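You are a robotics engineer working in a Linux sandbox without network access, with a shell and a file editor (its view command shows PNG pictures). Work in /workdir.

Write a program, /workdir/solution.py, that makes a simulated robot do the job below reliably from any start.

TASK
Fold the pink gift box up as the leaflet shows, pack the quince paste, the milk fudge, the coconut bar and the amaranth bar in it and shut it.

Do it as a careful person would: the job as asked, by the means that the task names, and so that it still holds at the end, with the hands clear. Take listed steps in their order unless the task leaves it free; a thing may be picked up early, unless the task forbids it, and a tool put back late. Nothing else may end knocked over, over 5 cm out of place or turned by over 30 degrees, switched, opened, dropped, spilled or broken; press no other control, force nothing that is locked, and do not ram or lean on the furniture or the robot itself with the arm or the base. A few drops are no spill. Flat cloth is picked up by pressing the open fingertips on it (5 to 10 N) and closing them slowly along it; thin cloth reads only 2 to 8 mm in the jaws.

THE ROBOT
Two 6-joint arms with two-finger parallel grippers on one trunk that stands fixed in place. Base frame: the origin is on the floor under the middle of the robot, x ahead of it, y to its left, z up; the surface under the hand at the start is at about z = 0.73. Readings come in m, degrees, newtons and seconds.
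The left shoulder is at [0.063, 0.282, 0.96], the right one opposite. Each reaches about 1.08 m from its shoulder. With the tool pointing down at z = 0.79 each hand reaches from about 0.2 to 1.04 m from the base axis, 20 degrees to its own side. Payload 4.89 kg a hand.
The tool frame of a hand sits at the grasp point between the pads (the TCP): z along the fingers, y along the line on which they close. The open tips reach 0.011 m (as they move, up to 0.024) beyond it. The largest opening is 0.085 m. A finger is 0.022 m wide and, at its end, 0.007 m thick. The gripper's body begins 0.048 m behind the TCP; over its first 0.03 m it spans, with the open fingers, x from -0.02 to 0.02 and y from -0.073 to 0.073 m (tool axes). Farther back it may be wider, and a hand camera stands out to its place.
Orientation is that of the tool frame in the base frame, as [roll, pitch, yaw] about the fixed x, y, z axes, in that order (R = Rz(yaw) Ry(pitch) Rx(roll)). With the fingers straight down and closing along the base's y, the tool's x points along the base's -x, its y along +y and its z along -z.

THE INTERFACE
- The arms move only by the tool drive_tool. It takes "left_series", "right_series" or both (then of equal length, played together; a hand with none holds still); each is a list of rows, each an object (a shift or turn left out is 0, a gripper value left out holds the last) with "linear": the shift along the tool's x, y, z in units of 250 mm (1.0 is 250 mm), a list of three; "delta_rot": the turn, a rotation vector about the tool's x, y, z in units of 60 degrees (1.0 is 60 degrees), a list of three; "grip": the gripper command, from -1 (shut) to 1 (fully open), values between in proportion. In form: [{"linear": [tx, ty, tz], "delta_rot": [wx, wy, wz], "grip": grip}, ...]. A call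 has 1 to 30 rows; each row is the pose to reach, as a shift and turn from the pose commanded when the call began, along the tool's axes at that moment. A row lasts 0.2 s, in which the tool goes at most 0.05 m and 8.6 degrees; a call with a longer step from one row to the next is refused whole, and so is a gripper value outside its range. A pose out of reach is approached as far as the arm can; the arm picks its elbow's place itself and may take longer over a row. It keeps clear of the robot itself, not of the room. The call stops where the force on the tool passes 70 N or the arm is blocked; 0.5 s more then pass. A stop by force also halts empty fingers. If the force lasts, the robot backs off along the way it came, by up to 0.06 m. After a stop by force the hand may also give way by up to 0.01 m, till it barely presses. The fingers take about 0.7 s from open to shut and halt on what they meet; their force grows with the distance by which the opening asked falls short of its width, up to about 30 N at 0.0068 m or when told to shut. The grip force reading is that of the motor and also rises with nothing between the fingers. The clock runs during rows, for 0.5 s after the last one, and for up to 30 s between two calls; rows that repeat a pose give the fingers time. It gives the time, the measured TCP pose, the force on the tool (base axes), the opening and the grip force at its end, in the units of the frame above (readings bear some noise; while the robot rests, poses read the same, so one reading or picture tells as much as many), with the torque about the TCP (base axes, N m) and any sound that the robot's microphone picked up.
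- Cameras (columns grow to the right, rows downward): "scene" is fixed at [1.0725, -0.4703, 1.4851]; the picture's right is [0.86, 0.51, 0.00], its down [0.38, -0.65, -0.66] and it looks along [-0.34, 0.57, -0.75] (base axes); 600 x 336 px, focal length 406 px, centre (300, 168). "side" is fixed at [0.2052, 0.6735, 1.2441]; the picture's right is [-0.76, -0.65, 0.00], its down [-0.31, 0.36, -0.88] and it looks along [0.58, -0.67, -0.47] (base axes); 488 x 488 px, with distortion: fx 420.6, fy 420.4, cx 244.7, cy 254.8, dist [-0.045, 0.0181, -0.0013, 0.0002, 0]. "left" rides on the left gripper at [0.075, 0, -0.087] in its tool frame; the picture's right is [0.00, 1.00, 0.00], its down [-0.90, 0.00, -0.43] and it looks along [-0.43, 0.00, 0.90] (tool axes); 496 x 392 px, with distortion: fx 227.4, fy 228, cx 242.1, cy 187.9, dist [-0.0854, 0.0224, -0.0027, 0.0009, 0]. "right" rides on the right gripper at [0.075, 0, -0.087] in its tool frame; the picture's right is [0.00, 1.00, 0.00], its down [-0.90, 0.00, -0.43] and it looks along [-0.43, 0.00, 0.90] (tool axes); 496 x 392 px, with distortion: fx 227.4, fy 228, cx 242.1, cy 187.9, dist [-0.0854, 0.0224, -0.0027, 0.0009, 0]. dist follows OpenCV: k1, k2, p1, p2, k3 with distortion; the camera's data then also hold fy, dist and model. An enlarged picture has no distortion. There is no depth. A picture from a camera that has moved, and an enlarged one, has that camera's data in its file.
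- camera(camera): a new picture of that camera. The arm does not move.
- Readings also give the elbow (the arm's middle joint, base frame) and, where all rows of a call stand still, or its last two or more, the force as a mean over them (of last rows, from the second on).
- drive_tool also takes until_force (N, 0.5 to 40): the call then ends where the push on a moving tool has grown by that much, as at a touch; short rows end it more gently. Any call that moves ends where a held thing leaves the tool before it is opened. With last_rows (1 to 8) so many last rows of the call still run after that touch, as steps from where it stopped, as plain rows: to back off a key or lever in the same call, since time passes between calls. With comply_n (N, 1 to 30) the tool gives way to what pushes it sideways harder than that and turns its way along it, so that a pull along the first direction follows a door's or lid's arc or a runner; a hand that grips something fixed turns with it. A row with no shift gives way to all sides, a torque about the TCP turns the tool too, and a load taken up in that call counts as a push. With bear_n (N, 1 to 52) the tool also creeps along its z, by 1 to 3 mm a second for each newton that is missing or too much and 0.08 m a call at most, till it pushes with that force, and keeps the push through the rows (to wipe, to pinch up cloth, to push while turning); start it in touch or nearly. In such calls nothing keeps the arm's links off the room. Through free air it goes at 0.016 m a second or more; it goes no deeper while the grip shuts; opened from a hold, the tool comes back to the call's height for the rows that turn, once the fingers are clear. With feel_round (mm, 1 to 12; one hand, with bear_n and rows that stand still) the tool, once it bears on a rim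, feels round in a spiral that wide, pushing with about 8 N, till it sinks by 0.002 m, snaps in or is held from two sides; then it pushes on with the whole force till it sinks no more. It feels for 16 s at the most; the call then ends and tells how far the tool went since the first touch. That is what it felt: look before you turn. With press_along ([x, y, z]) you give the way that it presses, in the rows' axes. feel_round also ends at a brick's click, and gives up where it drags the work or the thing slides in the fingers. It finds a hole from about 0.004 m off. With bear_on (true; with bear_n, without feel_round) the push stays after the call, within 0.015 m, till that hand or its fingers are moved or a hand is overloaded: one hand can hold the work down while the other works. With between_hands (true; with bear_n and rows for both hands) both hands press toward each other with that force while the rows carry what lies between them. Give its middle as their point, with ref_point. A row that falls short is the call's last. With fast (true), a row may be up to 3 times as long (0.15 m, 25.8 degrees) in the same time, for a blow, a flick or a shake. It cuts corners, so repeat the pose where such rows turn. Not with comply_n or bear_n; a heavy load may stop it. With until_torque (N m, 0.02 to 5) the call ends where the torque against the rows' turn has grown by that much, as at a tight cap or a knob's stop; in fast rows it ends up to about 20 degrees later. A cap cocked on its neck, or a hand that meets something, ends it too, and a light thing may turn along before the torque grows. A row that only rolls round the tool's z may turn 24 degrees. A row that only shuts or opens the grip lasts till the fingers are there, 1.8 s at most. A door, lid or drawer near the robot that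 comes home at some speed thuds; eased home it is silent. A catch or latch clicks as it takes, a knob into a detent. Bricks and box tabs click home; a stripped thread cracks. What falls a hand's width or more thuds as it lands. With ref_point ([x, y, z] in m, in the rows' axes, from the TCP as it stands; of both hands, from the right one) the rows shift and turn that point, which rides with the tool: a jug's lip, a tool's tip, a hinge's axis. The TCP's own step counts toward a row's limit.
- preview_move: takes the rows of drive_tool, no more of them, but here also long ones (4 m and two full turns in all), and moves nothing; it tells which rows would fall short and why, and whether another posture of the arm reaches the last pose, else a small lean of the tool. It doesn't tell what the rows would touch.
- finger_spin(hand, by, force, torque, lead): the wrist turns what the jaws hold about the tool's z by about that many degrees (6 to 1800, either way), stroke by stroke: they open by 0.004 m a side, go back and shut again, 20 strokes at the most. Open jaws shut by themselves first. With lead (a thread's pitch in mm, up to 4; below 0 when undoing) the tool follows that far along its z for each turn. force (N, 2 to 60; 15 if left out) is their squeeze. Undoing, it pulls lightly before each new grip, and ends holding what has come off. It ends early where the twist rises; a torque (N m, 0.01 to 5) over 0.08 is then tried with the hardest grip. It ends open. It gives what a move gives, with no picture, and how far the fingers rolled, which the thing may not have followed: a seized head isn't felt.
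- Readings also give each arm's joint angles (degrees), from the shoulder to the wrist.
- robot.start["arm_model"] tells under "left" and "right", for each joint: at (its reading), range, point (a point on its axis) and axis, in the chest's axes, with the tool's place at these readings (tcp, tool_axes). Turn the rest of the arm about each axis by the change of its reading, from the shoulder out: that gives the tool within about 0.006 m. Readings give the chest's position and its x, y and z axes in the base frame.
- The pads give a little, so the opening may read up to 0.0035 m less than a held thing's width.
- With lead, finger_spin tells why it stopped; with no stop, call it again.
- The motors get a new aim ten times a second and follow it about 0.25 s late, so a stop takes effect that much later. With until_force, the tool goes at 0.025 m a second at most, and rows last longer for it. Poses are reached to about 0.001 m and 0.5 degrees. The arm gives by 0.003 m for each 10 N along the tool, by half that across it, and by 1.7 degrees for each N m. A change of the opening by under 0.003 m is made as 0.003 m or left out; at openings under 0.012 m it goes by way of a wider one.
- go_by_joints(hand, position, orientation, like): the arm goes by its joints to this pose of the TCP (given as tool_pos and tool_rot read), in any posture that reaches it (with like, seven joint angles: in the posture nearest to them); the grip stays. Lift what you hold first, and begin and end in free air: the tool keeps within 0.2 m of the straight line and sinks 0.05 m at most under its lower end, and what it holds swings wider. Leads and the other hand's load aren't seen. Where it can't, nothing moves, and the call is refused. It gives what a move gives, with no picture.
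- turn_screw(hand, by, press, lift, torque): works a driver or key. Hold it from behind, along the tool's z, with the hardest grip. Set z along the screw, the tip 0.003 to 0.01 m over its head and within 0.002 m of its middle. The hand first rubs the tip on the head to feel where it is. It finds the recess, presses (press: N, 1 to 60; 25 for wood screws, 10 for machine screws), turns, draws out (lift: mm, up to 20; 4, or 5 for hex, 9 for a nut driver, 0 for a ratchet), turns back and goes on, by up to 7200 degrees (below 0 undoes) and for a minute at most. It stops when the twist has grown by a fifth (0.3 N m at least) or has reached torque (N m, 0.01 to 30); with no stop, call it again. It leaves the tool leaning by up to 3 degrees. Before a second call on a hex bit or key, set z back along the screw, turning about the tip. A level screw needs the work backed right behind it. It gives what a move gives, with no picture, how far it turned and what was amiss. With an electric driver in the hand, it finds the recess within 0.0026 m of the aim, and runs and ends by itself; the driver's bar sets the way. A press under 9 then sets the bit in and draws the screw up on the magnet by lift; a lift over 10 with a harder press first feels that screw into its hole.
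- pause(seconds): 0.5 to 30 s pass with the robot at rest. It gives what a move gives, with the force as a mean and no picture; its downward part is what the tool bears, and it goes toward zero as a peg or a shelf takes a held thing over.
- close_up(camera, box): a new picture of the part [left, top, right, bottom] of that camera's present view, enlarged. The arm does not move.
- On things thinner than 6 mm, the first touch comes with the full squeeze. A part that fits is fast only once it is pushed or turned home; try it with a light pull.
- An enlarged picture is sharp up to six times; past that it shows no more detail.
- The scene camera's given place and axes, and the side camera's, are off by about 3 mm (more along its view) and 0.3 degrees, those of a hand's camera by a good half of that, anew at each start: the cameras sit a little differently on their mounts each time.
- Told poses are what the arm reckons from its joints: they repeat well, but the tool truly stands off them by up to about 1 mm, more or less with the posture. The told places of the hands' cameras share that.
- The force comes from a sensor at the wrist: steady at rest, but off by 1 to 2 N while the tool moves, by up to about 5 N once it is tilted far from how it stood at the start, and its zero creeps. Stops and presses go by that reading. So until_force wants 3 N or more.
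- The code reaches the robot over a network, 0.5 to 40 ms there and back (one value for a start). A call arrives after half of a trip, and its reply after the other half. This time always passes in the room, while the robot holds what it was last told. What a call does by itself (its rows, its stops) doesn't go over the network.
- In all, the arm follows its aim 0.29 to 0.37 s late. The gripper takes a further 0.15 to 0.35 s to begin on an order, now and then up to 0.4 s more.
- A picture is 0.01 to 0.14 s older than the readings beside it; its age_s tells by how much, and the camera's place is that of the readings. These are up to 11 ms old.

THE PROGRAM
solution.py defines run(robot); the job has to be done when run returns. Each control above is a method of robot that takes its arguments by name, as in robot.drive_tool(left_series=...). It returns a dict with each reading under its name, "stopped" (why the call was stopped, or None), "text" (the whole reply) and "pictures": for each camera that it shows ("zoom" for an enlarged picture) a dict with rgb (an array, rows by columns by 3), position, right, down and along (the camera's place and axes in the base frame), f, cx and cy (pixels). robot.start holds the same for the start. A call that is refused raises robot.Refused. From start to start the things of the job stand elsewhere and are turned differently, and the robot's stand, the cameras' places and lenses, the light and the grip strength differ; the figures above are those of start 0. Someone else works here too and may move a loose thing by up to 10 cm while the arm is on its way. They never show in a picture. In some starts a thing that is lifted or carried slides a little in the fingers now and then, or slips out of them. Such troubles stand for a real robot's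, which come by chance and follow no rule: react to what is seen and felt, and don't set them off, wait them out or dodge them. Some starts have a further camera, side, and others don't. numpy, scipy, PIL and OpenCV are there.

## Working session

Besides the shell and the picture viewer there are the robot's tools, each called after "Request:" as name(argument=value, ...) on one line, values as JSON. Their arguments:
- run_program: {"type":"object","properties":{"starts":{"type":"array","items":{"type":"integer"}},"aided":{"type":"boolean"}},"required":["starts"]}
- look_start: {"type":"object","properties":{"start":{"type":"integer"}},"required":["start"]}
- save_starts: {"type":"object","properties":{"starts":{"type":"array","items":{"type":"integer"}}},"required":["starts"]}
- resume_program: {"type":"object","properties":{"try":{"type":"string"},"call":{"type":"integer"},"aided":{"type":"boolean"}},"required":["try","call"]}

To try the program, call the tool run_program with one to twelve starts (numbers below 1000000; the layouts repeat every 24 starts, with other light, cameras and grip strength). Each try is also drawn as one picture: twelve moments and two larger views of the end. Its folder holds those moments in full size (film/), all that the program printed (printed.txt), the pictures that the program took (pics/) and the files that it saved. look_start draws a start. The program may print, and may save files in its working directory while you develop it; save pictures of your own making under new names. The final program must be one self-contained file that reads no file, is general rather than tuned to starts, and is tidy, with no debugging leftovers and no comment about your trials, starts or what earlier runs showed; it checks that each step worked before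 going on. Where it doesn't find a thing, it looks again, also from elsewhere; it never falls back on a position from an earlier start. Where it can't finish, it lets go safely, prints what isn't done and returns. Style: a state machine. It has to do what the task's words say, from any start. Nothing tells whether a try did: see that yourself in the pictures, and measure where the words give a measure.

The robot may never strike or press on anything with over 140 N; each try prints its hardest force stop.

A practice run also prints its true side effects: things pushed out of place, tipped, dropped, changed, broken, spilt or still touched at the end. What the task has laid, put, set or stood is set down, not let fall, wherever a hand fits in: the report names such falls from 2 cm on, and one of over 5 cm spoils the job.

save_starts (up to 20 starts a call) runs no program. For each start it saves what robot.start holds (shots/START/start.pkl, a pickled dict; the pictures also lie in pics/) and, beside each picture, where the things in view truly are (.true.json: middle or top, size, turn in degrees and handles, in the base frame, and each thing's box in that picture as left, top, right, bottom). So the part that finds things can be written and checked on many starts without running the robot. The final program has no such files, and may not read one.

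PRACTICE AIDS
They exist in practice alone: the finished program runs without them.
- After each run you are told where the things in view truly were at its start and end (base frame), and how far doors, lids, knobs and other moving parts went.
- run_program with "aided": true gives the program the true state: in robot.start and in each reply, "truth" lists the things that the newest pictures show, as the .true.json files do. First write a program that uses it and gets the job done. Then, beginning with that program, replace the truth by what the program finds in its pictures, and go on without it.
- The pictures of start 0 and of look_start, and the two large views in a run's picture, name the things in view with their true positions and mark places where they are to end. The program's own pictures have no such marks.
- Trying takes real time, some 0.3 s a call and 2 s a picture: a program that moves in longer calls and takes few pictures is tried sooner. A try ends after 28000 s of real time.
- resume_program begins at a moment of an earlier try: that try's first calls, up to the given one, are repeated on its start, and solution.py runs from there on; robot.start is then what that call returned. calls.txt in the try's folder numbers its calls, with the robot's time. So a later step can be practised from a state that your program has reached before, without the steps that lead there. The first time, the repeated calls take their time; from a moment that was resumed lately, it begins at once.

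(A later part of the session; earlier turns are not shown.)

View /workdir/tmp/a.png

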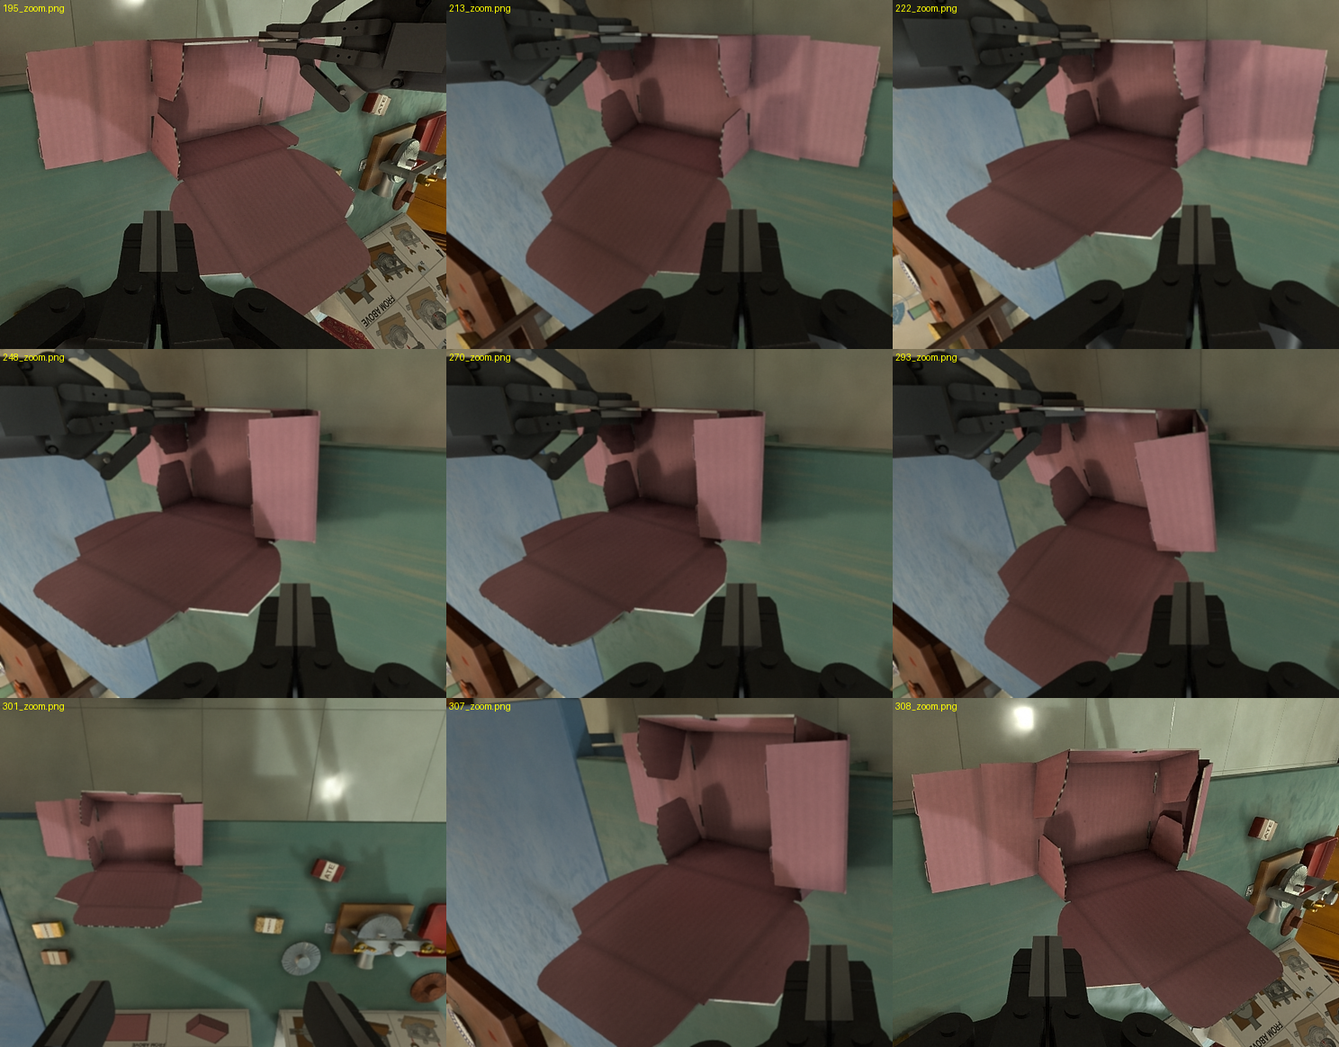

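```bash
cd /workdir && cat src/a_core.py src/b_card.py
```

```text
"""Folds the pink gift box, packs the four sweets in it and shuts it.

Sweets that lie in the way are set aside, and the flat blank is dragged to the table's near edge, where a finger can get
under the card. One hand holds the box while the other folds it in the leaflet's order: back wall, front wall, ears,
side walls. Then the sweets go in, and wings, flap and lid are closed. After each step the hands' cameras compare the
box with a model of the card, and the state machine in `Job` goes on with the first step that does not show as done.

Lengths are in m in the base frame and in mm in a `BoxFrame`; angles are in degrees.
A lean is the three arguments of `attitude`.
"""
import math
import re
from collections import Counter
from enum import Enum, auto
from itertools import permutations

import cv2
import numpy as np
from scipy.spatial.transform import Rotation

HANDS = ("left", "right")
OPENING = 85.0
UP = np.array([0.0, 0.0, 1.0])
DOWN = -UP
TABLE_HEIGHT = 0.73
ARM_REACH = 0.905


class Setback(Exception):
    """A step could not be carried out."""


# -------- Geometry and the arms ---------------------------------------------------------------------------------------

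def sin(degrees):
    return math.sin(math.radians(degrees))


def cos(degrees):
    return math.cos(math.radians(degrees))


def unit(vector):
    vector = np.asarray(vector, float)
    return vector / np.linalg.norm(vector)


def turn(axis, degrees):
    return Rotation.from_rotvec(unit(axis) * math.radians(degrees)).as_matrix()


def heading(degrees):
    return np.array([cos(degrees), sin(degrees), 0.0])


def wrapped(degrees, period=360.0):
    return (degrees + period / 2) % period - period / 2


def attitude(tilt, toward, camera):
    """Tool axes: fingers down, camera at azimuth `camera`, then leant by `tilt` toward azimuth `toward`."""
    x = heading(camera)
    return turn(heading(toward + 90), tilt) @ np.column_stack([x, np.cross(DOWN, x), DOWN])


def tip_reach(width):
    """How far (mm) the fingertips stand out beyond the TCP at an opening."""
    return math.sqrt(58.0 ** 2 - (width / 2 - 5) ** 2) - 33.7


def tip_corners(axes, width):
    """The outer corners of the fingertips, from the middle between them."""
    half = width / 2 + 6.5
    return np.array([(x, y, 0.0) for x in (-11, 11) for y in (-half, half)]) @ axes.T


class Arms:
    """Drives the hands through waypoints (position in m, axes, opening in mm or None) of the base frame."""

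    def __init__(self, robot):
        self.robot = robot
        self.reading = robot.start
        self.clicks = self.knocks = 0
        self.aim = {hand: self.pose(hand) for hand in HANDS}
        self.shoulders = {hand: np.add(self.reading["chest position"], self.reading["arm_model"][hand]["point"][0])
                          for hand in HANDS}

    def pose(self, hand):
        angles = self.reading[hand + "_tool_rot"]
        return np.array(self.reading[hand + "_tool_pos"], float), Rotation.from_euler("xyz", angles, True).as_matrix()

    def width(self, hand):
        return self.reading[hand + "_gripper_width"] * 1000

    def squeeze(self, hand):
        return self.reading[hand + "_grip_force"]

    def settle(self, *hands):
        """In free air the measured pose is the commanded one."""
        for hand in hands:
            self.aim[hand] = self.pose(hand)

    def _steps(self, hand, way, stride, swing):
        position, axes = self.aim[hand]
        steps = []
        for goal, goal_axes, width in way:
            rotation = Rotation.from_matrix(axes.T @ goal_axes).as_rotvec()
            need = max(np.linalg.norm(goal - position) * 1000 / stride, math.degrees(np.linalg.norm(rotation)) / swing)
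            count = max(1, math.ceil(need - 1e-9))
            for share in np.arange(1, count + 1) / count:
                steps.append((position + (goal - position) * share,
                              axes @ Rotation.from_rotvec(rotation * share).as_matrix(), width))
            position, axes = goal, goal_axes
        return steps

    def _rows(self, hand, steps):
        position, axes = self.aim[hand]
        rows = []
        for goal, goal_axes, width in steps:
            row = {"linear": (axes.T @ (goal - position) / 0.25).tolist(),
                   "delta_rot": (Rotation.from_matrix(axes.T @ goal_axes).as_rotvec(degrees=True) / 60).tolist()}
            if width is not None:
                row["grip"] = float(np.clip(2 * width / OPENING - 1, -1, 1))
            rows.append(row)
        return rows

    def move(self, ways, stride=32.0, swing=8.0, watch=None, **options):
        """Plays one way for each hand named, in rows of at most `stride` mm and `swing` degrees.

        The robot also stops where it feels something leave the fingers; `watch` is called then."""
        steps = {hand: self._steps(hand, way, stride, swing) for hand, way in ways.items()}
        length = max(map(len, steps.values()))
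        for series in steps.values():
            series += [series[-1]] * (length - len(series))
        for first in range(0, length, 30):
            part = {hand: series[first:first + 30] for hand, series in steps.items()}
            rows = {hand + "_series": self._rows(hand, series) for hand, series in part.items()}
            self.reading = self.robot.drive_tool(**rows, **options)
            self.clicks += self.reading["text"].count("click")
            stopped = self.reading["stopped"]
            if stopped:
                self.settle(*ways)
                if "left the tool" not in stopped:
                    self.knocks += 1
                    raise Setback(stopped)
                if watch:
                    watch()
                row = first + int(re.search(r"row (\d+)", self.reading["text"])[1]) - 1
                rest = {hand: series[row:] for hand, series in steps.items()}
                return self.move(rest, stride, swing, watch, **options)
            for hand, series in part.items():
                self.aim[hand] = series[-1][:2]

    def fly(self, ways, **options):
        """A move that ends in free air."""
        self.move(ways, **options)
        self.settle(*ways)
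        for hand, way in ways.items():
            if np.linalg.norm(self.aim[hand][0] - way[-1][0]) > 0.01:
                raise Setback(f"the {hand} hand fell short")

    def stretch(self, hand, waypoint):
        """How far (m) a waypoint takes the wrist from the shoulder."""
        return np.linalg.norm(waypoint[0] - 0.24 * waypoint[1][..., 2] - self.shoulders[hand], axis=-1)

    def bear(self, hand, newtons, stay=False):
        """Presses the hand straight down on what is just under it."""
        position, axes = self.aim[hand]
        options = {"bear_on": True} if stay else {}
        self.move({hand: [(position, axes, None)] * 8}, bear_n=newtons, press_along=(axes.T @ DOWN).tolist(), **options)
        self.settle(hand)

    def lift_off(self, *hands):
        """Takes the hands off what they press on."""
        self.settle(*hands)
        self.move({hand: [self.raised(hand, 22)] for hand in hands}, stride=8)
        self.settle(*hands)

    def withdraw(self, hand):
        """Draws a hand back along its fingers, then up until it is clear of everything."""
        self.settle(hand)
        position, axes = self.aim[hand]
        if position[2] < TABLE_HEIGHT + 0.26:
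            back = position - 0.06 * axes[:, 2]
            clear = np.r_[back[:2], max(back[2], TABLE_HEIGHT + 0.26)]
            self.move({hand: [(back, axes, None), (clear, axes, None)]}, stride=25)
            self.settle(hand)

    def grip(self, hand, width):
        self.move({hand: [(*self.aim[hand], width)]})

    def wait(self, seconds):
        self.reading = self.robot.pause(seconds=seconds)

    def raised(self, hand, mm, width=None):
        position, axes = self.aim[hand]
        return position + UP * mm / 1000, axes, width


class BoxFrame:
    """The box's own frame, in mm: X to its right, Y toward its lid, Z up from the table.

    With side = -1 everything is mirrored, so that one description serves both hands."""

    def __init__(self, origin, yaw, side=1):
        self.origin, self.yaw, self.side = np.asarray(origin, float), yaw, side
        self.axes = turn(UP, yaw) @ np.diag([side, 1.0, 1.0])
        self.worker, self.holder = HANDS[::-1] if side > 0 else HANDS

    def facing(self, side):
        return BoxFrame(self.origin, self.yaw, side)

    def mirror(self):
        return self.facing(-self.side)

    def to_base(self, point):
        return self.origin + np.asarray(point, float) @ self.axes.T / 1000

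    def from_base(self, point):
        return (np.asarray(point, float) - self.origin) @ self.axes * 1000

    def tips(self, point, lean, width=0.0):
        """The waypoint that puts the middle between the fingertips at a point."""
        axes = self.axes @ attitude(*lean) @ np.diag([1.0, self.side, 1.0])
        return self.to_base(point) - axes[:, 2] * tip_reach(width) / 1000, axes, width

    def corner(self, point, lean, push=DOWN, width=0.0):
        """The waypoint that puts at a point the corner or edge of the fingertips that leads along `push`."""
        corners = tip_corners(attitude(*lean), width)
        lead = corners @ unit(push)
        return self.tips(np.asarray(point, float) - corners[lead > lead.max() - 0.3].mean(0), lean, width)

    def touching(self, point, lean, push, width=0.0):
        """The waypoint at which the fingertips, centred over a point of a face, just touch it along `push`."""
        push = unit(push)
        lead = (tip_corners(attitude(*lean), width) @ push).max()
        return self.tips(np.asarray(point, float) - push * lead, lean, width)


# -------- The card ----------------------------------------------------------------------------------------------------

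CARD = 1.6
HALF_WIDTH, HALF_DEPTH, WALL, LID, FLAP = 83.4, 53.4, 52.4, 104.5, 46.4
RIM = CARD / 2 + WALL


def rectangle(x0, x1, y0, y1):
    return [(x0, y0), (x1, y0), (x1, y1), (x0, y1)]


def arc(x, y, radius, first, last):
    return [(x + radius * cos(angle), y + radius * sin(angle)) for angle in np.linspace(first, last, 7)]


def mirrored(outline, x=1, y=1):
    return [(x * point[0], y * point[1]) for point in outline]


def blank_panels():
    """For each panel: the panel it hangs on, a point of its hinge, the way it points from there, and its outline.

    All hinges read 0 degrees when flat and 90 when shut."""
    panels = {
        "base": (None, (0, 0), (0, 1), rectangle(-85.85, 85.85, -53.4, 53.4)),
        "front wall": ("base", (0, -53.4), (0, -1),
                       [(-83.4, -53.4), (-83.4, -105.7), *arc(0, -105.7, 11, 180, 0), (83.4, -105.7), (83.4, -53.4)]),
        "back wall": ("base", (0, 53.4), (0, 1), rectangle(-83.4, 83.4, 53.4, 105.8)),
        "lid": ("back wall", (0, 105.8), (0, 1), rectangle(-77.8, 77.8, 105.8, 210.3)),
        "flap": ("lid", (0, 210.3), (0, 1),
                 [(73.6, 210.3), *arc(49.6, 232.7, 24, 0, 90), *arc(-49.6, 232.7, 24, 90, 180), (-73.6, 210.3)])}
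    ear = [(83.4, 55.5), (129, 56), (132.7, 59.7), (132.7, 88), (108, 102), (83.4, 104)]
    inner = [(142.65, 51.3), (192.8, 48.2), (192.8, 37.5), (194.6, 37.5), (194.6, 18.5), (192.8, 18.5)]
    wing = [(77.8, 107.8), (85, 108.8), (92, 112.7), (99.5, 119), (107, 128.5), (114, 140), (121.5, 152),
            (121.5, 189.5), (77.8, 205.5)]
    for side, hand in ((-1, "left"), (1, "right")):
        for name, parent, hinge, outline in (
                ("front ear", "front wall", 83.4, mirrored(ear, y=-1)), ("back ear", "back wall", 83.4, ear),
                ("outer wall", "base", 85.85, rectangle(85.85, 137.8, -54.3, 54.3)),
                ("wall top", hand + " outer wall", 137.8, rectangle(137.8, 142.65, -51.5, 51.5)),
                ("inner wall", hand + " wall top", 142.65, inner + mirrored(inner[::-1], y=-1)),
                ("wing", "lid", 77.8, wing)):
            panels[f"{hand} {name}"] = (parent, (side * hinge, 0), (side, 0), mirrored(outline, x=side))
    return panels


def edge_points(outline, spacing=5.0):
    """Points along an outline, and the way out of it at each."""
    corners = np.array([(x, y, 0.0) for x, y in outline])
    following = np.roll(corners, -1, 0)
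    sense = np.sign(np.cross(corners, following)[:, 2].sum())
    points, outward = [], []
    for first, last in zip(corners, following):
        count = round(np.linalg.norm(last - first) / spacing)
        points += [first + (last - first) * (step + 0.5) / count for step in range(count)]
        outward += [sense * unit(np.cross(last - first, UP))] * count
    return np.array(points), np.array(outward)


PANELS = blank_panels()
OUTLINES = {name: np.array([(x, y, 0.0) for x, y in panel[3]]) for name, panel in PANELS.items()}
EDGES = {name: edge_points(panel[3]) for name, panel in PANELS.items()}


def folded(box, angles, parts):
    """Where points given on the flat panels are in the base frame, with the hinges at these angles."""
    places = {None: (np.eye(3), UP * CARD / 2)}
    for name, (parent, hinge, outward, _) in PANELS.items():
        rotation, shift = places[parent]
        fold, pivot = turn((outward[1], -outward[0], 0), angles.get(name, 0.0)), np.array([*hinge, 0.0])
        places[name] = rotation @ fold, shift + rotation @ (pivot - fold @ pivot)
    return {name: box.facing(1).to_base(points @ places[name][0].T + places[name][1]) for name, points in parts.items()}
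```

```bash
cd /workdir && cat src/e_folds.py
```

```text
# -------- Folding -----------------------------------------------------------------------------------------------------

# Each motion takes the box's frame as its working hand sees it. A crease keeps only about three fifths of its bend,
# so free panels are bent far over and held there while the card sets.
SETTING_TIME, HOLDING_FORCE = 5, 25
TIPPING_LEAN, UNDER_LEAN, BASE_LEAN = (46, -110, -110), (52, 5, -90), (25, 180, -90)
PINCH_LEAN, PINCH_X = (28, 180, 180), -32
FLAP_LEAN, FLAP_X = (14, 180, 180), -22
UPRIGHT, WALL_Y = (0, 0, -90), -6
CLOSING_ROUND = ((64.5, 26, 46), (67.5, 22, 40), (70.5, 16, 34), (73.5, 11, 28), (76.5, 10, 22), (76.5, 10, 22))
BACKING_LEAN = (44, 127, 112)
WAY_BEHIND = (((-200, 50, 150), (30, 165, 170)), ((-135, 92, 70), (44, 135, 120)), ((-15, 80, 40), BACKING_LEAN))
# Back wall's angle, lid's angle, place along the lid, X, the hand's lean and its gap from the card.
LID_LIFT = ((10, 7, 121, 61, (52, 5, -90), 10), (18, 14, 121, 61, (52, 8, -90), 10),
            (27, 21, 121, 60, (52, 15, -90), 9), (36, 28, 120, 59, (52, 25, -90), 7),
            (45, 35, 118, 58, (52, 38, -90), 4), (55, 42, 115, 58, (52, 50, -90), 0),
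            (60, 35, 70, 58, (52, 55, -90), 0), (68, 26, 25, 58, (52, 55, -90), 0), (78, 22, 3, 58, (52, 55, -90), 0))
# A panel's angle and the hand's lean at it.
BACK_EAR_LEANS = ((-20, 52, 45, -105), (0, 52, 30, -118), (20, 52, 15, -118), (40, 51, -3, -118), (60, 45, -20, -112),
                  (80, 38, -25, -105), (120, 38, -30, -105), (160, 34, -40, -95))
WING_LEANS = ((-30, 50, 40, -90), (0, 50, 30, -90), (60, 50, -10, -90), (110, 50, -40, -90), (150, 50, -60, -90))


def lean_at(angle, leans):
    angles, *columns = zip(*leans)
    return [np.interp(angle, angles, column) for column in columns]


def press_base(arms, box, x=-40, y=8, lean=BASE_LEAN):
    """The holding hand presses the base on the table, and goes on pressing."""
    arms.fly({box.holder: [box.corner((x, y, 22), lean), box.corner((x, y, 6), lean)]})
    arms.bear(box.holder, HOLDING_FORCE, stay=True)


def press_base_from_front(arms, box):
    press_base(arms, box, -20, -8, TIPPING_LEAN)


def release_base(arms, box):
    arms.lift_off(box.holder)
    arms.fly({box.holder: [box.tips((-90, 0, 110), BASE_LEAN)]})


def behind_lid(box, wall, lid, along, x, lean, gap=0):
    """The waypoint that touches the lid (along > 0) or the back wall from outside, `along` mm from their hinge."""
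    angle = wall + lid if along > 0 else wall
    push = np.array([0, -sin(angle), cos(angle)])
    crease = np.array([x, HALF_DEPTH + WALL * cos(wall), CARD / 2 + WALL * sin(wall)])
    point = crease + along * np.array([0, cos(angle), sin(angle)])
    return box.corner(point - push * (CARD / 2 + gap), lean, push + (-0.05, 0, 0))


def under_lid(box, point):
    return box.corner(point, UNDER_LEAN, (-0.3, 0, 1))


def approach_blank(arms, box):
    """The holding hand goes over the front wall, the working hand beside the lid."""
    arms.fly({box.holder: [box.corner((-20, -65, z), TIPPING_LEAN) for z in (90, 10)],
              box.worker: [under_lid(box, (130, 228, 120)), under_lid(box, (100, 228, 22))]})


def lift_lid(arms, box):
    """Tips the blank over the table's edge so that a finger gets under the lid, and lifts it with the back wall."""
    arms.move({box.holder: [box.corner((-20, -64, -11), TIPPING_LEAN)]}, stride=5)
    arms.fly({box.worker: [under_lid(box, (62, 226, 19))]}, stride=20)
    arms.move({box.holder: [box.corner((-20, -65, 10), TIPPING_LEAN)]}, stride=8)
    press_base_from_front(arms, box)
    arms.move({box.worker: [behind_lid(box, *station) for station in LID_LIFT]}, stride=30)


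def go_behind_lid(arms, box, wall, lid, along):
    arms.fly({box.worker: [box.tips((180, 130, 90), (50, 40, -90)),
                           behind_lid(box, wall, lid, along, 55, (52, 52, -90), 10)]})


def bend_wall(arms, box, way, stride):
    """Bends a wall over the pressed base and holds it there. A jolt near the end is no reason to start afresh."""
    try:
        arms.move({box.worker: way}, stride=stride)
    except Setback:
        if np.linalg.norm(arms.aim[box.worker][0] - way[-1][0]) > 0.025:
            raise
        arms.settle(box.holder)
        arms.bear(box.holder, HOLDING_FORCE, stay=True)
        arms.move({box.worker: way[-1:]}, stride=4)
    arms.wait(SETTING_TIME)


def set_back_wall(arms, box):
    """Bends the back wall far over the base and lets it spring back upright."""
    def at(angle, gap=0):
        lean = lean_at(angle, ((100, 52, 55, -90), (105, 52, 55, -85), (145, 42, 55, -45)))
        return behind_lid(box, angle, 0, -8, np.interp(angle, (90, 150), (56, 50)), lean, gap)

    bend_wall(arms, box, [at(angle) for angle in (90, 105, 120, 135, 147, 158)], 30)
    arms.fly({box.worker: [at(135), at(115), at(95), at(80, 12), box.tips((140, 115, 95), (45, 40, -90))]}, stride=30)


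def set_front_wall(arms, box):
    """Lifts the front wall from below the table's edge, bends it far over and lets it spring back upright."""
    def at(angle):
        push = np.array([0, sin(angle), cos(angle)])
        point = np.array([35, -HALF_DEPTH - 42 * cos(angle), CARD / 2 + 42 * sin(angle)]) - push * CARD / 2
        return box.corner(point, (np.interp(angle, (90, 150), (35, 12)), -70, -70), push if angle > 40 else (0, 1, 0.3))

    lean = (35, -70, -70)
    arms.fly({box.worker: [box.corner((100, -150, 100), lean), box.corner((35, -125, -25), lean, (0, 1, 0.3))]})
    bend_wall(arms, box, [at(angle) for angle in (-35, -20, *range(0, 136, 15), 146, 154)], 20)
    arms.fly({box.worker: [at(135), at(115), at(95), at(75), box.tips((70, -90, 100), lean)]}, stride=25)


def pinching(box, x, y, z, lean):
    """The waypoint that shuts the jaws on upright card."""
    return *box.tips((x, y, z), lean, 2)[:2], 0


def pinch(arms, hand, waypoint, what):
    arms.move({hand: [waypoint] * 3})
    if arms.width(hand) < CARD / 2:
        raise Setback(f"the fingers missed the {what}")


def pinch_front_wall(arms, box):
    arms.fly({box.holder: [box.tips((PINCH_X + dx, y, z), PINCH_LEAN, 30)
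                           for dx, y, z in ((-70, -60, 130), (-19, -56, 66), (0, -56, 30))]})
    pinch(arms, box.holder, pinching(box, PINCH_X, -HALF_DEPTH, 30, PINCH_LEAN), "front wall")


def release_front_wall(arms, box):
    arms.grip(box.holder, 24)
    arms.fly({box.holder: [box.tips(point, PINCH_LEAN, 24) for point in ((PINCH_X - 19, -55, 66), (-150, -60, 125))]})


def slide_box(arms, box):
    """Slides the box, held by its front wall, to this pose."""
    arms.move({box.holder: [pinching(box, PINCH_X, -HALF_DEPTH, 30, PINCH_LEAN)]}, stride=15, swing=4)


def on_ear(box, end, angle, lean, height=7):
    """The waypoint that pushes on the front (end = -1) or back (1) ear when it stands at this angle."""
    push = np.array([-sin(angle), -end * cos(angle), 0])
    z = height - tip_corners(attitude(*lean), 0)[:, 2].min()
    point = np.array([HALF_WIDTH + 32 * cos(angle), end * (HALF_DEPTH - 32 * sin(angle)), z])
    return box.touching(point - push * CARD / 2, lean, push)


def set_front_ear(arms, box):
    def at(angle, height=7):
        return on_ear(box, -1, angle, (18, angle - 90, -90), height)

    arms.fly({box.worker: [at(-45, 75), at(-45)]})
    arms.move({box.worker: [at(angle) for angle in np.linspace(-45, 160, 12)]}, stride=30)
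    arms.wait(SETTING_TIME)
    arms.fly({box.worker: [at(135), at(110), at(90), at(72), at(72, 80)]}, stride=30)


def set_back_ear(arms, box):
    def at(angle):
        return on_ear(box, 1, angle, lean_at(angle, BACK_EAR_LEANS))

    arms.fly({box.worker: [box.tips((190, 20, 100), (45, 20, -90)), box.tips((170, 95, 30), (52, 45, -105)), at(-40)]})
    arms.move({box.worker: [at(angle) for angle in np.linspace(-40, 160, 14)]}, stride=30)
    arms.wait(SETTING_TIME)
    arms.fly({box.worker: [*map(at, (140, 120, 100, 85, 70)), box.tips((150, 0, 80), (40, -20, -100))]}, stride=30)


def nudge_upright(arms, box, forward):
    """Pushes the lid `forward` degrees, which stands it and the sagged back wall up again."""
    def at(wall, lid, gap=0):
        return behind_lid(box, wall, lid, 25, 55, (52, 50, -90), gap)

    go_behind_lid(arms, box, 75, -20, 25)
    arms.move({box.worker: [at(80, -16), at(92, -12), at(92, forward)]}, stride=8)
    arms.wait(3)
    arms.fly({box.worker: [at(80, -16, 6)]}, stride=8)
    arms.fly({box.worker: [box.tips((180, 130, 90), (50, 40, -90))]})


def inner_finger(box, point, lean, width):
    """The waypoint that puts at a point the tip of the finger nearer to the box's middle."""
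    across = attitude(*lean)[:, 1]
    return box.tips(np.asarray(point) + across * np.sign(across[0]) * (width / 2 + 3.2), lean, width)


def astride(box, stations):
    """Waypoints with a finger on either side of the side wall, for stations of X, Z and opening."""
    return [box.tips((x, WALL_Y, z), UPRIGHT, width) for x, z, width in stations]


def wrap_side_wall(arms, box, table):
    """Lifts the side from below, lays it over the ears and turns the inner wall down beside them."""
    y, off_table = WALL_Y, min(-41, -20 - table.inland(box.to_base((207, 0, 0))))

    def lifting(angle):
        radius = np.interp(angle, (0, 60), (104, 92))
        point = (85.85 + radius * cos(angle) + 4 * sin(angle),
                 np.interp(angle, (12, 34, 52, 90), (off_table, -41, -41, y)),
                 CARD / 2 + radius * sin(angle) - 4 * cos(angle))
        lean = lean_at(angle, ((25, 35, -25, -90), (80, 35, -10, -90)))
        return inner_finger(box, point, lean, np.interp(angle, (25, 70), (0, 54)))

    def laying(angle, along=40):
        point = (85.3 - along * sin(angle) + 3 * cos(angle), y, 52.8 + along * cos(angle) + 2 * sin(angle))
        return inner_finger(box, point, lean_at(angle, ((0, 35, -10, -90), (62, 20, 0, -90), (115, 3, 0, -90))), 54)

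    high, low, under = (inner_finger(box, (x, off_table, z), (35, -25, -90), 0)
                        for x, z in ((212, 70), (209, 18), (207, -13)))
    arms.fly({box.worker: [high, low]})
    arms.fly({box.worker: [under]}, stride=5, until_force=10)
    arms.move({box.worker: [lifting(angle) for angle in (-5, 0, 12, 25, 34, 43, 52, 61, 70, 80, 90)]}, stride=20)
    arms.move({box.worker: [laying(angle) for angle in (10, 25, 40, 55, 70, 85)]}, stride=15)
    turning_down = [laying(100, 43), laying(112, 46), inner_finger(box, (38, y, 28), UPRIGHT, 54)]
    arms.move({box.worker: turning_down + astride(box, CLOSING_ROUND)}, stride=6)


def rewrap_side_wall(arms, box):
    """One finger stands a side that has sprung back up again, the other turns its inner wall down."""
    def at(x, z, tilt, width):
        return box.tips((x, WALL_Y, z), (tilt, 0, -90), width)

    arms.fly({box.worker: [at(125, 105, 40, 54), at(120, 52, 40, 54)]})
    turning_down = [at(67, 52, 40, 54), at(65.5, 43, 25, 50), at(65, 33, 10, 46)]
    arms.move({box.worker: turning_down + astride(box, CLOSING_ROUND)}, stride=6)


def seat_side_wall(arms, box):
    """Squeezes the inner wall against the outer one, so that its tabs stand over their slots.

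    The inner finger stays on it while the jaws ease off, and strokes it down until the slots hold the tabs."""
    arms.move({box.worker: [(*box.tips((82.5, WALL_Y, 10), UPRIGHT, 10)[:2], 0)] * 5})
    x = box.from_base(arms.pose(box.worker)[0])[0]
    arms.move({box.worker: astride(box, [(x + 1.5, 10, 0)] * 2 + [(x + 3, 10, 9)] * 3)})
    arms.move({box.worker: astride(box, [(x + 3, 4.5, 9)] * 2)}, stride=2)
    arms.move({box.worker: astride(box, [(x, 5, 16)] * 2)})
    arms.fly({box.worker: astride(box, [(x, 62, 16)])}, stride=25)


def press_side_wall(arms, box, y):
    """Presses on the wall's top to drive its tabs into their slots."""
    arms.fly({box.worker: [box.tips((83, y, z), UPRIGHT) for z in (62, 58)]})
    arms.bear(box.worker, 15)
    arms.lift_off(box.worker)


def pinch_flap(arms, box):
    arms.fly({box.holder: [box.tips((FLAP_X + dx, y, z), FLAP_LEAN, 40)
                           for dx, y, z in ((-140, 10, 240), (-13, 55, 228), (0, 55, 172))]})
    pinch(arms, box.holder, pinching(box, FLAP_X, 54.5, 172, FLAP_LEAN), "flap")


def release_flap(arms, box):
    arms.grip(box.holder, 30)
    arms.fly({box.holder: [box.tips((FLAP_X - 13, 55, 228), FLAP_LEAN, 30),
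                           box.tips((-180, 10, 230), (25, 180, -130), 30)]})


def set_wing(arms, box):
    """Bends a wing far in from behind and lets it spring back square."""
    def at(angle):
        lean, push = lean_at(angle, WING_LEANS), np.array([-sin(angle), -cos(angle), 0])
        return box.touching(np.array([77.8 + 30 * cos(angle), 54 - 30 * sin(angle), 116]) - push * CARD / 2, lean, push)

    arms.fly({box.worker: [box.tips((190, 20, 150), (45, 20, -90)), box.tips((170, 95, 125), (50, 40, -90)), at(-30)]})
    arms.move({box.worker: [at(angle) for angle in np.linspace(-30, 146, 12)]}, stride=30)
    arms.wait(SETTING_TIME)
    arms.fly({box.worker: [*map(at, (125, 100, 80, 65)), box.tips((170, 0, 130), (45, -10, -90))]}, stride=30)


def back_box(arms, box):
    """The holding hand stands behind the back wall, so that the box cannot slide away."""
    arms.fly({box.holder: [box.tips(*station) for station in WAY_BEHIND]})
    arms.fly({box.holder: [box.corner((0, 53.6, 36), BACKING_LEAN, (0, -1, 0))]}, stride=15)


def leave_back(arms, box):
    arms.fly({box.holder: [box.tips(*station) for station in WAY_BEHIND[::-1]]})


def set_flap(arms, box):
    """The hand that pinches the flap bends it forward about its crease and lets go.

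    It eases the lid back meanwhile, so that the hand turns no further than level and the arm stays off the table."""
    position, axes, _ = pinching(box, FLAP_X, 54.5, 172, FLAP_LEAN)
    hinge, crease = box.to_base([(0, 54.5, RIM), (0, 54.5, RIM + LID)])

    def at(angle, width=None, off=0.0):
        bend, ease = (turn(heading(box.yaw), part) for part in (angle, np.interp(angle, (66, 102), (0, -12))))
        return hinge + ease @ (crease - hinge + bend @ (position + UP * off - crease)), ease @ bend @ axes, width

    arms.move({box.holder: [at(angle) for angle in np.linspace(0, 102, 9)]})
    arms.wait(SETTING_TIME)
    arms.move({box.holder: [at(angle) for angle in (90, 78, 66)]})
    arms.grip(box.holder, 30)
    arms.fly({box.holder: [at(66, 30, 0.05)]})


def tuck_flap(arms, box, lid, flap):
    """One finger draws the lid down by the flap and, with the other on the lid, steers it in behind the front wall."""
    def at(lid, flap, gap=0.0):
        down_flap, down_lid = np.array([0, -sin(lid + flap), cos(lid + flap)]), np.array([0, sin(lid), -cos(lid)])
        out = np.array([0, cos(lid + flap), sin(lid + flap)])
        on_flap = 29 * down_flap + out * CARD / 2
        from_lid = on_flap - np.array([0, cos(lid), sin(lid)]) * CARD / 2
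        chord = down_lid * (from_lid @ down_lid + math.sqrt(38 ** 2 - np.cross(from_lid, down_lid)[0] ** 2)) - from_lid
        tilt = max(math.degrees(math.atan2(chord[2], chord[1])), 15 - lid / 4, 4)
        across = np.array([0, cos(tilt), sin(tilt)])
        crease = np.array([0, HALF_DEPTH, RIM]) - LID * down_lid
        return box.tips(crease + on_flap + out * (gap + max(0, 6.5 * across @ out)) + 19 * across, (tilt, -90, 0), 38)

    arms.fly({box.worker: [at(lid, flap, 45), at(lid, flap, 8)]})
    drawing = ((3, 68), (15, 74), (30, 84), (45, 96))
    arms.move({box.worker: [at(max(lid, angle), bend) for angle, bend in drawing]}, stride=12)
    steering = ((55, 111), (61, 119), (65, 117), (69, 110))
    arms.move({box.worker: [at(max(lid, angle), bend) for angle, bend in steering]}, stride=5)


def press_lid(arms, box):
    """The back finger takes the lid over and presses it home."""
    def at(lid, tilt):
        out, across = np.array([0, cos(lid), sin(lid)]), np.array([0, cos(tilt), sin(tilt)])
        point = np.array([0, HALF_DEPTH - 73 * sin(lid), RIM + 73 * cos(lid)])
        return box.tips(point + out * (CARD / 2 + max(0, -6.5 * across @ out)) - 19 * across, (tilt, -90, 0), 38)

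    closing = ((71, 20), (75, 8), (81, -4), (87, -10), (91.5, -12))
    arms.move({box.worker: [at(*station) for station in closing]}, stride=8)
    arms.wait(SETTING_TIME)
    arms.fly({box.worker: [arms.raised(box.worker, 120)]})
```

```bash
cd /workdir && cat dev/b.sh dev/lg.sh dev/ed.py; ls dev; cat dev/h_dev.py 2>/dev/null | head -150
```

```text
#!/bin/bash
# b.sh [STOP_AT] [state file] [experiment]
cd /workdir; cat src/[a-g]_*.py dev/wrap.py $3 > solution.py
[ -n "$1" ] && [ "$1" != - ] && echo "STOP_AT='$1'" >> solution.py
[ -n "$2" ] && [ "$2" != - ] && echo "RESUME='$(cat $2)'" >> solution.py
python3 -m py_compile solution.py && echo built; date
#!/bin/bash
# lg.sh RUN : only the unusual lines of each log
for d in /workdir/runs/$1_start*; do echo "== ${d##*_}: $(grep -c PARK $d/log.txt) parks, $(grep -c '^#.* DRAG' $d/log.txt) drags, $(tail -1 $d/log.txt)"; 
python3 - $d/log.txt <<'P'
import sys,re
for l in open(sys.argv[1]):
    l=l.rstrip()
    if l.startswith('[') or re.search(r'heard: click, click$',l) or ('wrap_side_wall' in l and 'left the tool' in l): continue
    if l.startswith('   pinch'):
        if not 1.5<float(re.search(r'w=([-\d.]+)',l)[1])<2.5: print(l)
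        continue
    if l.startswith('   pick'):
        m=re.search(r'F=([-\d.]+)',l); e=re.findall(r'\[ ?([-\d.]+) +([-\d.]+)\]$',l)
        if 'None' in l or not e or max(abs(float(x)) for x in e[0])>4 or not (1.2 if ' qui ' in l else 5.5)<float(m[1])<(5 if ' qui ' in l else 14): print(l[:150])
        continue
    if l.startswith('#'):
        m=re.search(r'e\((-?\d+),(-?\d+),(-?\d+)\)',l); odd=m and max(abs(int(x)) for x in m.groups())>3
        for a,b in re.findall(r'=(-?\d+)/(-?\d+)',l): odd=odd or abs(int(a)-int(b))>13
        m=re.search(r' (qui|mil|coc|ama) \[ ?([-\d.]+) +([-\d.]+)\] (-?\d+)',l)
        if m: odd=odd or abs(abs(float(m[2]))-35)>4 or min(abs(float(m[3])-24.5),abs(float(m[3])+16.5))>4 or abs(int(m[4]))>6
        if odd or 'RECOVER' in l or 'GIVE' in l: print(l[:170])
        continue
    print(l[:190])
P
done
def sub(f,a,b):
    f='/workdir/src/'+f; s=open(f).read(); assert s.count(a)==1,(f,s.count(a),a); open(f,'w').write(s.replace(a,b))
an.py
an2.py
b.sh
chk.py
dbg.py
e1.py
e10.py
e11.py
e12.py
e2.py
e3.py
e4.py
e5.py
e6.py
e7.py
e8.py
e9.py
ed.py
ev.py
ex.py
ext.py
f1.py
f2.py
f3.py
geo.py
last.sh
lg.sh
lib0.py
lib1.py
mont.py
plan.py
r.py
s1.py
seq.py
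sq.py
sw.py
swt.py
t54.py
t67.py
t68.py
trk.py
vis0.py
vt.py
wrap.py
x.py
x1.py
x2.py
x50.py
x51.py
x52.py
x53.py
x54.py
x55.py
x58.py
x59.py
x60.py
x61.py
x62.py
x63.py
x64.py
x65.py
x65a.py
x66a.py
x68a.py
x69.py
x69a.py
x73.py
x74.py
x75.py
x76.py
x77.py
x78.py
x79.py
x82.py
x83.py
x84.py
x85.py
x86.py
x87.py
x88.py
xs.py
```

```bash
cd /workdir && cat src/c_vision.py
```

```text
# -------- Seeing the box ----------------------------------------------------------------------------------------------

PINK, DARK = (157, 111, 106), 3.5
AREA = ((0.44, -0.6), (1.12, 0.6))


class View:
    """An enlarged picture from a hand's camera. Its channels: redness, yellowness and brightness, all logarithmic."""

    def __init__(self, hand, picture, mount=np.zeros(6), gains=1):
        self.hand, self.mount = hand, mount
        self.position = np.array(picture["position"], float)
        self.axes = np.column_stack([picture["right"], picture["down"], picture["along"]]).astype(float)
        self.focal, self.centre = picture["f"], np.array([picture["cx"], picture["cy"]]) - 0.5
        self.rgb = cv2.GaussianBlur(np.float32(picture["rgb"]), (0, 0), 0.7)
        self.develop(gains)

    def develop(self, gains):
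        red, green, blue = cv2.split(np.log(self.rgb * np.float32(gains) + 10))
        self.colour = cv2.merge([red - green, (red + green) / 2 - blue, (red + green + blue) / 3])

    def project(self, points, mount=None):
        """Pixels of base-frame points. `mount` corrects the camera's place (mm) and aim (degrees)."""
        mount = self.mount if mount is None else mount
        seen = (points - self.position) @ self.axes - mount[:3] / 1000
        seen = seen + np.cross(seen, np.radians(mount[3:]))
        return self.centre + self.focal * seen[..., :2] / np.maximum(seen[..., 2:], 1e-3)

    def read(self, pixels):
        """The colours at an array (rows, columns, 2) of pixels; NaN outside the picture."""
        return cv2.remap(self.colour, np.float32(np.clip(pixels, -9, 9999)), None, cv2.INTER_LINEAR,
                         borderValue=(math.nan,) * 3)


class Eyes:
    """Takes pictures with the hands' cameras, enlarged round what matters."""

    def __init__(self, arms):
        self.arms = arms
        self.mounts = {hand: np.zeros(6) for hand in HANDS}
        self.gains = dict.fromkeys(HANDS, 1)
        self.whole = {hand: (View(hand, arms.robot.camera(camera=hand)["pictures"][hand]), *arms.pose(hand))
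                      for hand in HANDS}

    def look(self, points, *hands):
        """Views from hands that have only just stopped."""
        self.arms.wait(0.5)
        return self.glance(points, *hands)

    def glance(self, points, *hands):
        views = []
        for hand in hands:
            whole, first, first_axes = self.whole[hand]
            position, axes = self.arms.pose(hand)
            pixels = whole.project(first + (points - position) @ axes @ first_axes.T)
            frame = np.clip([pixels.min(0) - 12, pixels.max(0) + 12], 0, whole.colour.shape[1::-1])
            if np.any(frame[1] - frame[0] < 24):
                raise Setback(f"the {hand} camera does not show what it should")
            reply = self.arms.robot.close_up(camera=hand, box=np.int32(frame).ravel().tolist())
            views.append(View(hand, reply["pictures"]["zoom"], self.mounts[hand], self.gains[hand]))
        return views

    def balance(self, views, blank):
        """Takes each camera's colour cast and exposure from the flat blank, and evens them out from here on."""
        for view in views:
            card = view.rgb[coverage(view, blank, {}) > 0]
            if len(card) > 1000:
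                self.gains[view.hand] = PINK / np.maximum(np.median(card, 0), 1)
                view.develop(self.gains[view.hand])


class Grid:
    """A level raster in the base frame: rows along x, columns along y."""

    def __init__(self, low, high, step):
        self.low, self.step = np.array(low[:2], float), step
        self.x, self.y = np.meshgrid(np.arange(low[0], high[0], step), np.arange(low[1], high[1], step), indexing="ij")

    def points(self, height):
        return np.dstack([self.x, self.y, np.full_like(self.x, height)])

    def photo(self, view, height):
        return view.read(view.project(self.points(height)))

    def place(self, cell):
        return self.low + np.asarray(cell) * self.step

    def paint(self, outlines):
        """The cells inside any of these base-frame polygons."""
        mask = np.zeros(self.x.shape, np.uint8)
        for outline in outlines:
            cells = (np.asarray(outline)[:, :2] - self.low) / self.step
            cv2.fillPoly(mask, [np.int32(np.round(cells[:, ::-1] * 16))], 1, shift=4)
        return mask > 0

    def gauge(self, mask):
        """A function that tells how near (mm) a set of base-frame points comes to these cells."""
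        distance = np.minimum(cv2.distanceTransform(np.uint8(~mask), cv2.DIST_L2, 5), 999) * self.step * 1000

        def nearest(points):
            cells = np.clip(np.int32(np.round((points[..., :2] - self.low) / self.step)), 0, np.array(mask.shape) - 1)
            return distance[cells[..., 0], cells[..., 1]].min(-1)

        return nearest


def blend(photos):
    """The mean of the photos that show each cell; NaN where none does."""
    photos = np.array(photos)
    count = np.isfinite(photos).sum(0)
    return np.where(count > 0, np.nansum(photos, 0) / np.maximum(count, 1), np.nan).astype(np.float32)


def grown(mask, cells):
    return cv2.distanceTransform(np.uint8(~mask), cv2.DIST_L2, 5) <= cells


def filtered(image, kernel):
    """The mean of an image over a mask centred on each cell."""
    return cv2.filter2D(image, -1, np.float32(kernel / kernel.sum()))


def silhouette(view, box, angles):
    """The panels' outlines as the camera sees them against the table."""
    return [view.position + (outline - view.position) * ((view.position[2] - box.origin[2])
                                                         / np.maximum(view.position[2] - outline[:, 2:], 0.02))
            for outline in folded(box, angles, OUTLINES).values()]


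def search_box(views, guess, angles, yaws):
    """The box's rough pose: where its shape is redder than its surroundings by most.

    The whole area is searched; `guess` only gives the perspective under which standing panels are seen."""
    grid = Grid(*AREA, 0.004)
    photos = np.array([grid.photo(view, TABLE_HEIGHT) for view in views])
    photos -= np.nanmedian(photos, (1, 2), keepdims=True)
    redness = np.clip(photos[..., 0] - np.maximum(photos[..., 1] - 0.2, 0) - 0.15, -0.1, 0.25)
    redness = np.float32(np.nan_to_num(redness) / np.maximum(np.isfinite(redness).sum(0), 1))
    stamp = Grid(guess.origin - 70 * grid.step, guess.origin + 70.5 * grid.step, grid.step)
    best = (-math.inf, None)
    for yaw in yaws:
        shapes = [stamp.paint(silhouette(view, BoxFrame(guess.origin, yaw), angles)) for view in views]
        contrast = sum(filtered(red, shape) - filtered(red, grown(shape, 6) & ~shape)
                       for red, shape in zip(redness, shapes))
        cell = np.unravel_index(contrast.argmax(), contrast.shape)
        if contrast[cell] > best[0]:
            best = contrast[cell], BoxFrame((*grid.place(cell), TABLE_HEIGHT), yaw)
    return best[1]


def edge_places(box, angles, out=0, along=0):
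    """The base-frame places of all panels' edge points, moved this far (mm) out of each panel and along its edge."""
    parts = {name: points + out * outward + along * np.cross(outward, UP) for name, (points, outward) in EDGES.items()}
    return np.vstack(list(folded(box, angles, parts).values()))


def coverage(view, box, angles):
    """The pixels in which the camera would see card."""
    covered = np.zeros(view.colour.shape[:2], np.uint8)
    for outline in folded(box, angles, OUTLINES).values():
        cv2.fillPoly(covered, [np.int32(np.clip(view.project(outline), -4000, 4000) * 16)], 1, shift=4)
    return covered


def card_votes(view, box, angles):
    """For each pixel: 1 if it has the card's tint, -1 if it has another, 0 if it is too dark to tell."""
    redness, yellowness, brightness = cv2.split(view.colour)
    sample = (coverage(view, box, angles) > 0) & (brightness > DARK) & (redness > 0.1)
    pink = np.median(view.colour[sample], 0) if sample.any() else (1.0, 0.0)
    return np.where((redness > 0.6 * pink[0]) & (yellowness < pink[1] + 0.17), 1, -1) * (brightness > DARK)


def likeliest(views, box, angles, settings):
    """The setting of some hinges under which the box's shape covers the pink in the views best."""
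    votes = [card_votes(view, box, angles) for view in views]
    return max(settings, key=lambda setting: sum(np.sum(vote * coverage(view, box, {**angles, **setting}))
                                                 for view, vote in zip(views, votes)))


def in_place(views, box, angles):
    """Whether the box's shape covers the pink better where the box is thought to be than a little beside that."""
    votes = [card_votes(view, box, angles) for view in views]
    margins = []
    for shift in ((16, 0, 0), (-16, 0, 0), (0, 16, 0), (0, -16, 0)):
        beside = BoxFrame(box.to_base(shift), box.yaw)
        changes = [np.int8(coverage(view, box, angles)) - np.int8(coverage(view, beside, angles)) for view in views]
        margins.append(sum(np.sum(vote * change) for vote, change in zip(votes, changes))
                       / max(1, sum(map(np.count_nonzero, changes))))
    return np.mean(margins) > 0.25 and min(margins) > -0.25


def edge_angle(view, box, angles, name):
    """A turned ear or wing stands against other card, so its angle is found from the contrast across its upper edge.

    Where no such edge stands out, it has not been turned."""
    points, outward = EDGES[name]
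    upper = points[(outward[:, 1] * np.sign(points[:, 1]) > 0.6) & (abs(points[:, 0] - PANELS[name][1][0]) > 8)]

    def contrast(angle):
        pixels = view.project(folded(box, {**angles, name: angle}, {name: upper})[name])
        normal = unit(pixels[-1] - pixels[0])[::-1] * (1, -1)
        profile = view.read(pixels[:, None] + np.arange(-4, 5)[:, None] * normal) * (2, 2, 1)
        return np.median(np.nan_to_num(np.linalg.norm(np.ptp(profile, axis=1), axis=1)))

    contrasts = {angle: contrast(angle) for angle in range(60, 125, 3)}
    best = max(contrasts, key=contrasts.get)
    return best if contrasts[best] > 0.15 + 2 * np.median(list(contrasts.values())) else 0


def outline_marks(view, box, angles, reach):
    """Looks up to `reach` mm across the model's silhouette for the step from pink card to something else.

    Returns which edge points are on the silhouette, which of them were found, their pixels and normals."""
    points = edge_places(box, angles)
    pixels = view.project(points)
    tangents = view.project(edge_places(box, angles, along=1)) - pixels
    tangents /= np.linalg.norm(tangents, axis=1, keepdims=True) + 1e-9
    normals = tangents[:, ::-1] * (1, -1)
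    normals *= np.sign(np.sum(normals * (view.project(edge_places(box, angles, out=1)) - pixels), 1, keepdims=True))
    scale = view.focal / np.linalg.norm(points - view.position, axis=1)[:, None, None] / 1000

    def across(offsets, shift=0.0):
        return np.float32(pixels[:, None] + scale * (offsets[:, None] * normals[:, None] + shift * tangents[:, None]))

    probes = across(np.array([-4.0, 2.5, 5.0]))
    cover = cv2.remap(coverage(view, box, angles), probes, None, cv2.INTER_NEAREST, borderValue=2)
    on_outline = (cover == (1, 0, 0)).all(1)
    offsets = np.arange(-reach - 3, reach + 3.1, 0.5)
    profile = np.mean([view.read(across(offsets, shift)) for shift in (-1.5, 0, 1.5)], 0)
    smooth = cv2.blur(profile, (5, 1))
    drop = np.nan_to_num(smooth[:, :-6, 0] - smooth[:, 6:, 0])
    drop[~(smooth[:, 6:, 2] > DARK) | ~(smooth[:, :-6, 0] > 0.1) | ~(smooth[:, :-6, 1] < 0.45)] = 0
    near_peak = abs(np.arange(drop.shape[1]) - drop.argmax(1)[:, None]) < 7
    weights = np.maximum(drop - drop.max(1, keepdims=True) * 0.6, 0) * near_peak
    found = on_outline & (drop.max(1) > 0.1)
    distance = weights @ offsets[3:-3] / (weights.sum(1) + 1e-9)
    return on_outline, found, pixels + scale[:, 0] * distance[:, None] * normals, normals / scale[:, 0]


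def fit_box(views, box, angles, mounts=None):
    """Fits the box's pose and, if given, the cameras' mounts to the silhouette in the views.

    Returns the pose and the share of the silhouette that agrees with it."""
    hands = list(mounts or ())
    spread = np.r_[30, 30, 10, [1.5, 1.5, 2, 0.2, 0.2, 0.2] * len(hands)]

    def model(values):
        pose = BoxFrame(box.origin + (values[0] / 1000, values[1] / 1000, 0), box.yaw + values[2])
        return pose, dict(zip(hands, values[3:].reshape(-1, 6)))

    def misses(values, marks):
        pose, moved = model(values)
        points = edge_places(pose, angles)
        return np.concatenate([np.sum((view.project(points, moved.get(view.hand)) - pixels) * normals, 1)[found]
                               for view, (_, found, pixels, normals) in zip(views, marks)])

    values = np.zeros(len(spread))
    for reach in (14, 7, 4, 3):
        marks = [outline_marks(view, model(values)[0], angles, reach) for view in views]
        for _ in range(4):
            miss = misses(values, marks)
            slopes = np.array([misses(values + step, marks) - miss for step in np.eye(len(values)) * 0.01]) * 100
            weighted = slopes * 0.3 / (1 + (miss * 4 / reach) ** 2)
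            values -= np.linalg.solve(weighted @ slopes.T + np.diag(spread ** -2.0),
                                      weighted @ miss + values / spread ** 2)
    pose, moved = model(values)
    for hand in hands:
        mounts[hand][:] = moved[hand]
    return pose, np.sum(abs(misses(values, marks)) < 1.8) / max(40, sum(mark[0].sum() for mark in marks))


def box_points(box, *settings):
    """The corners of all panels under each of these settings of the hinges."""
    return np.vstack([outline for angles in settings for outline in folded(box, angles, OUTLINES).values()])
```

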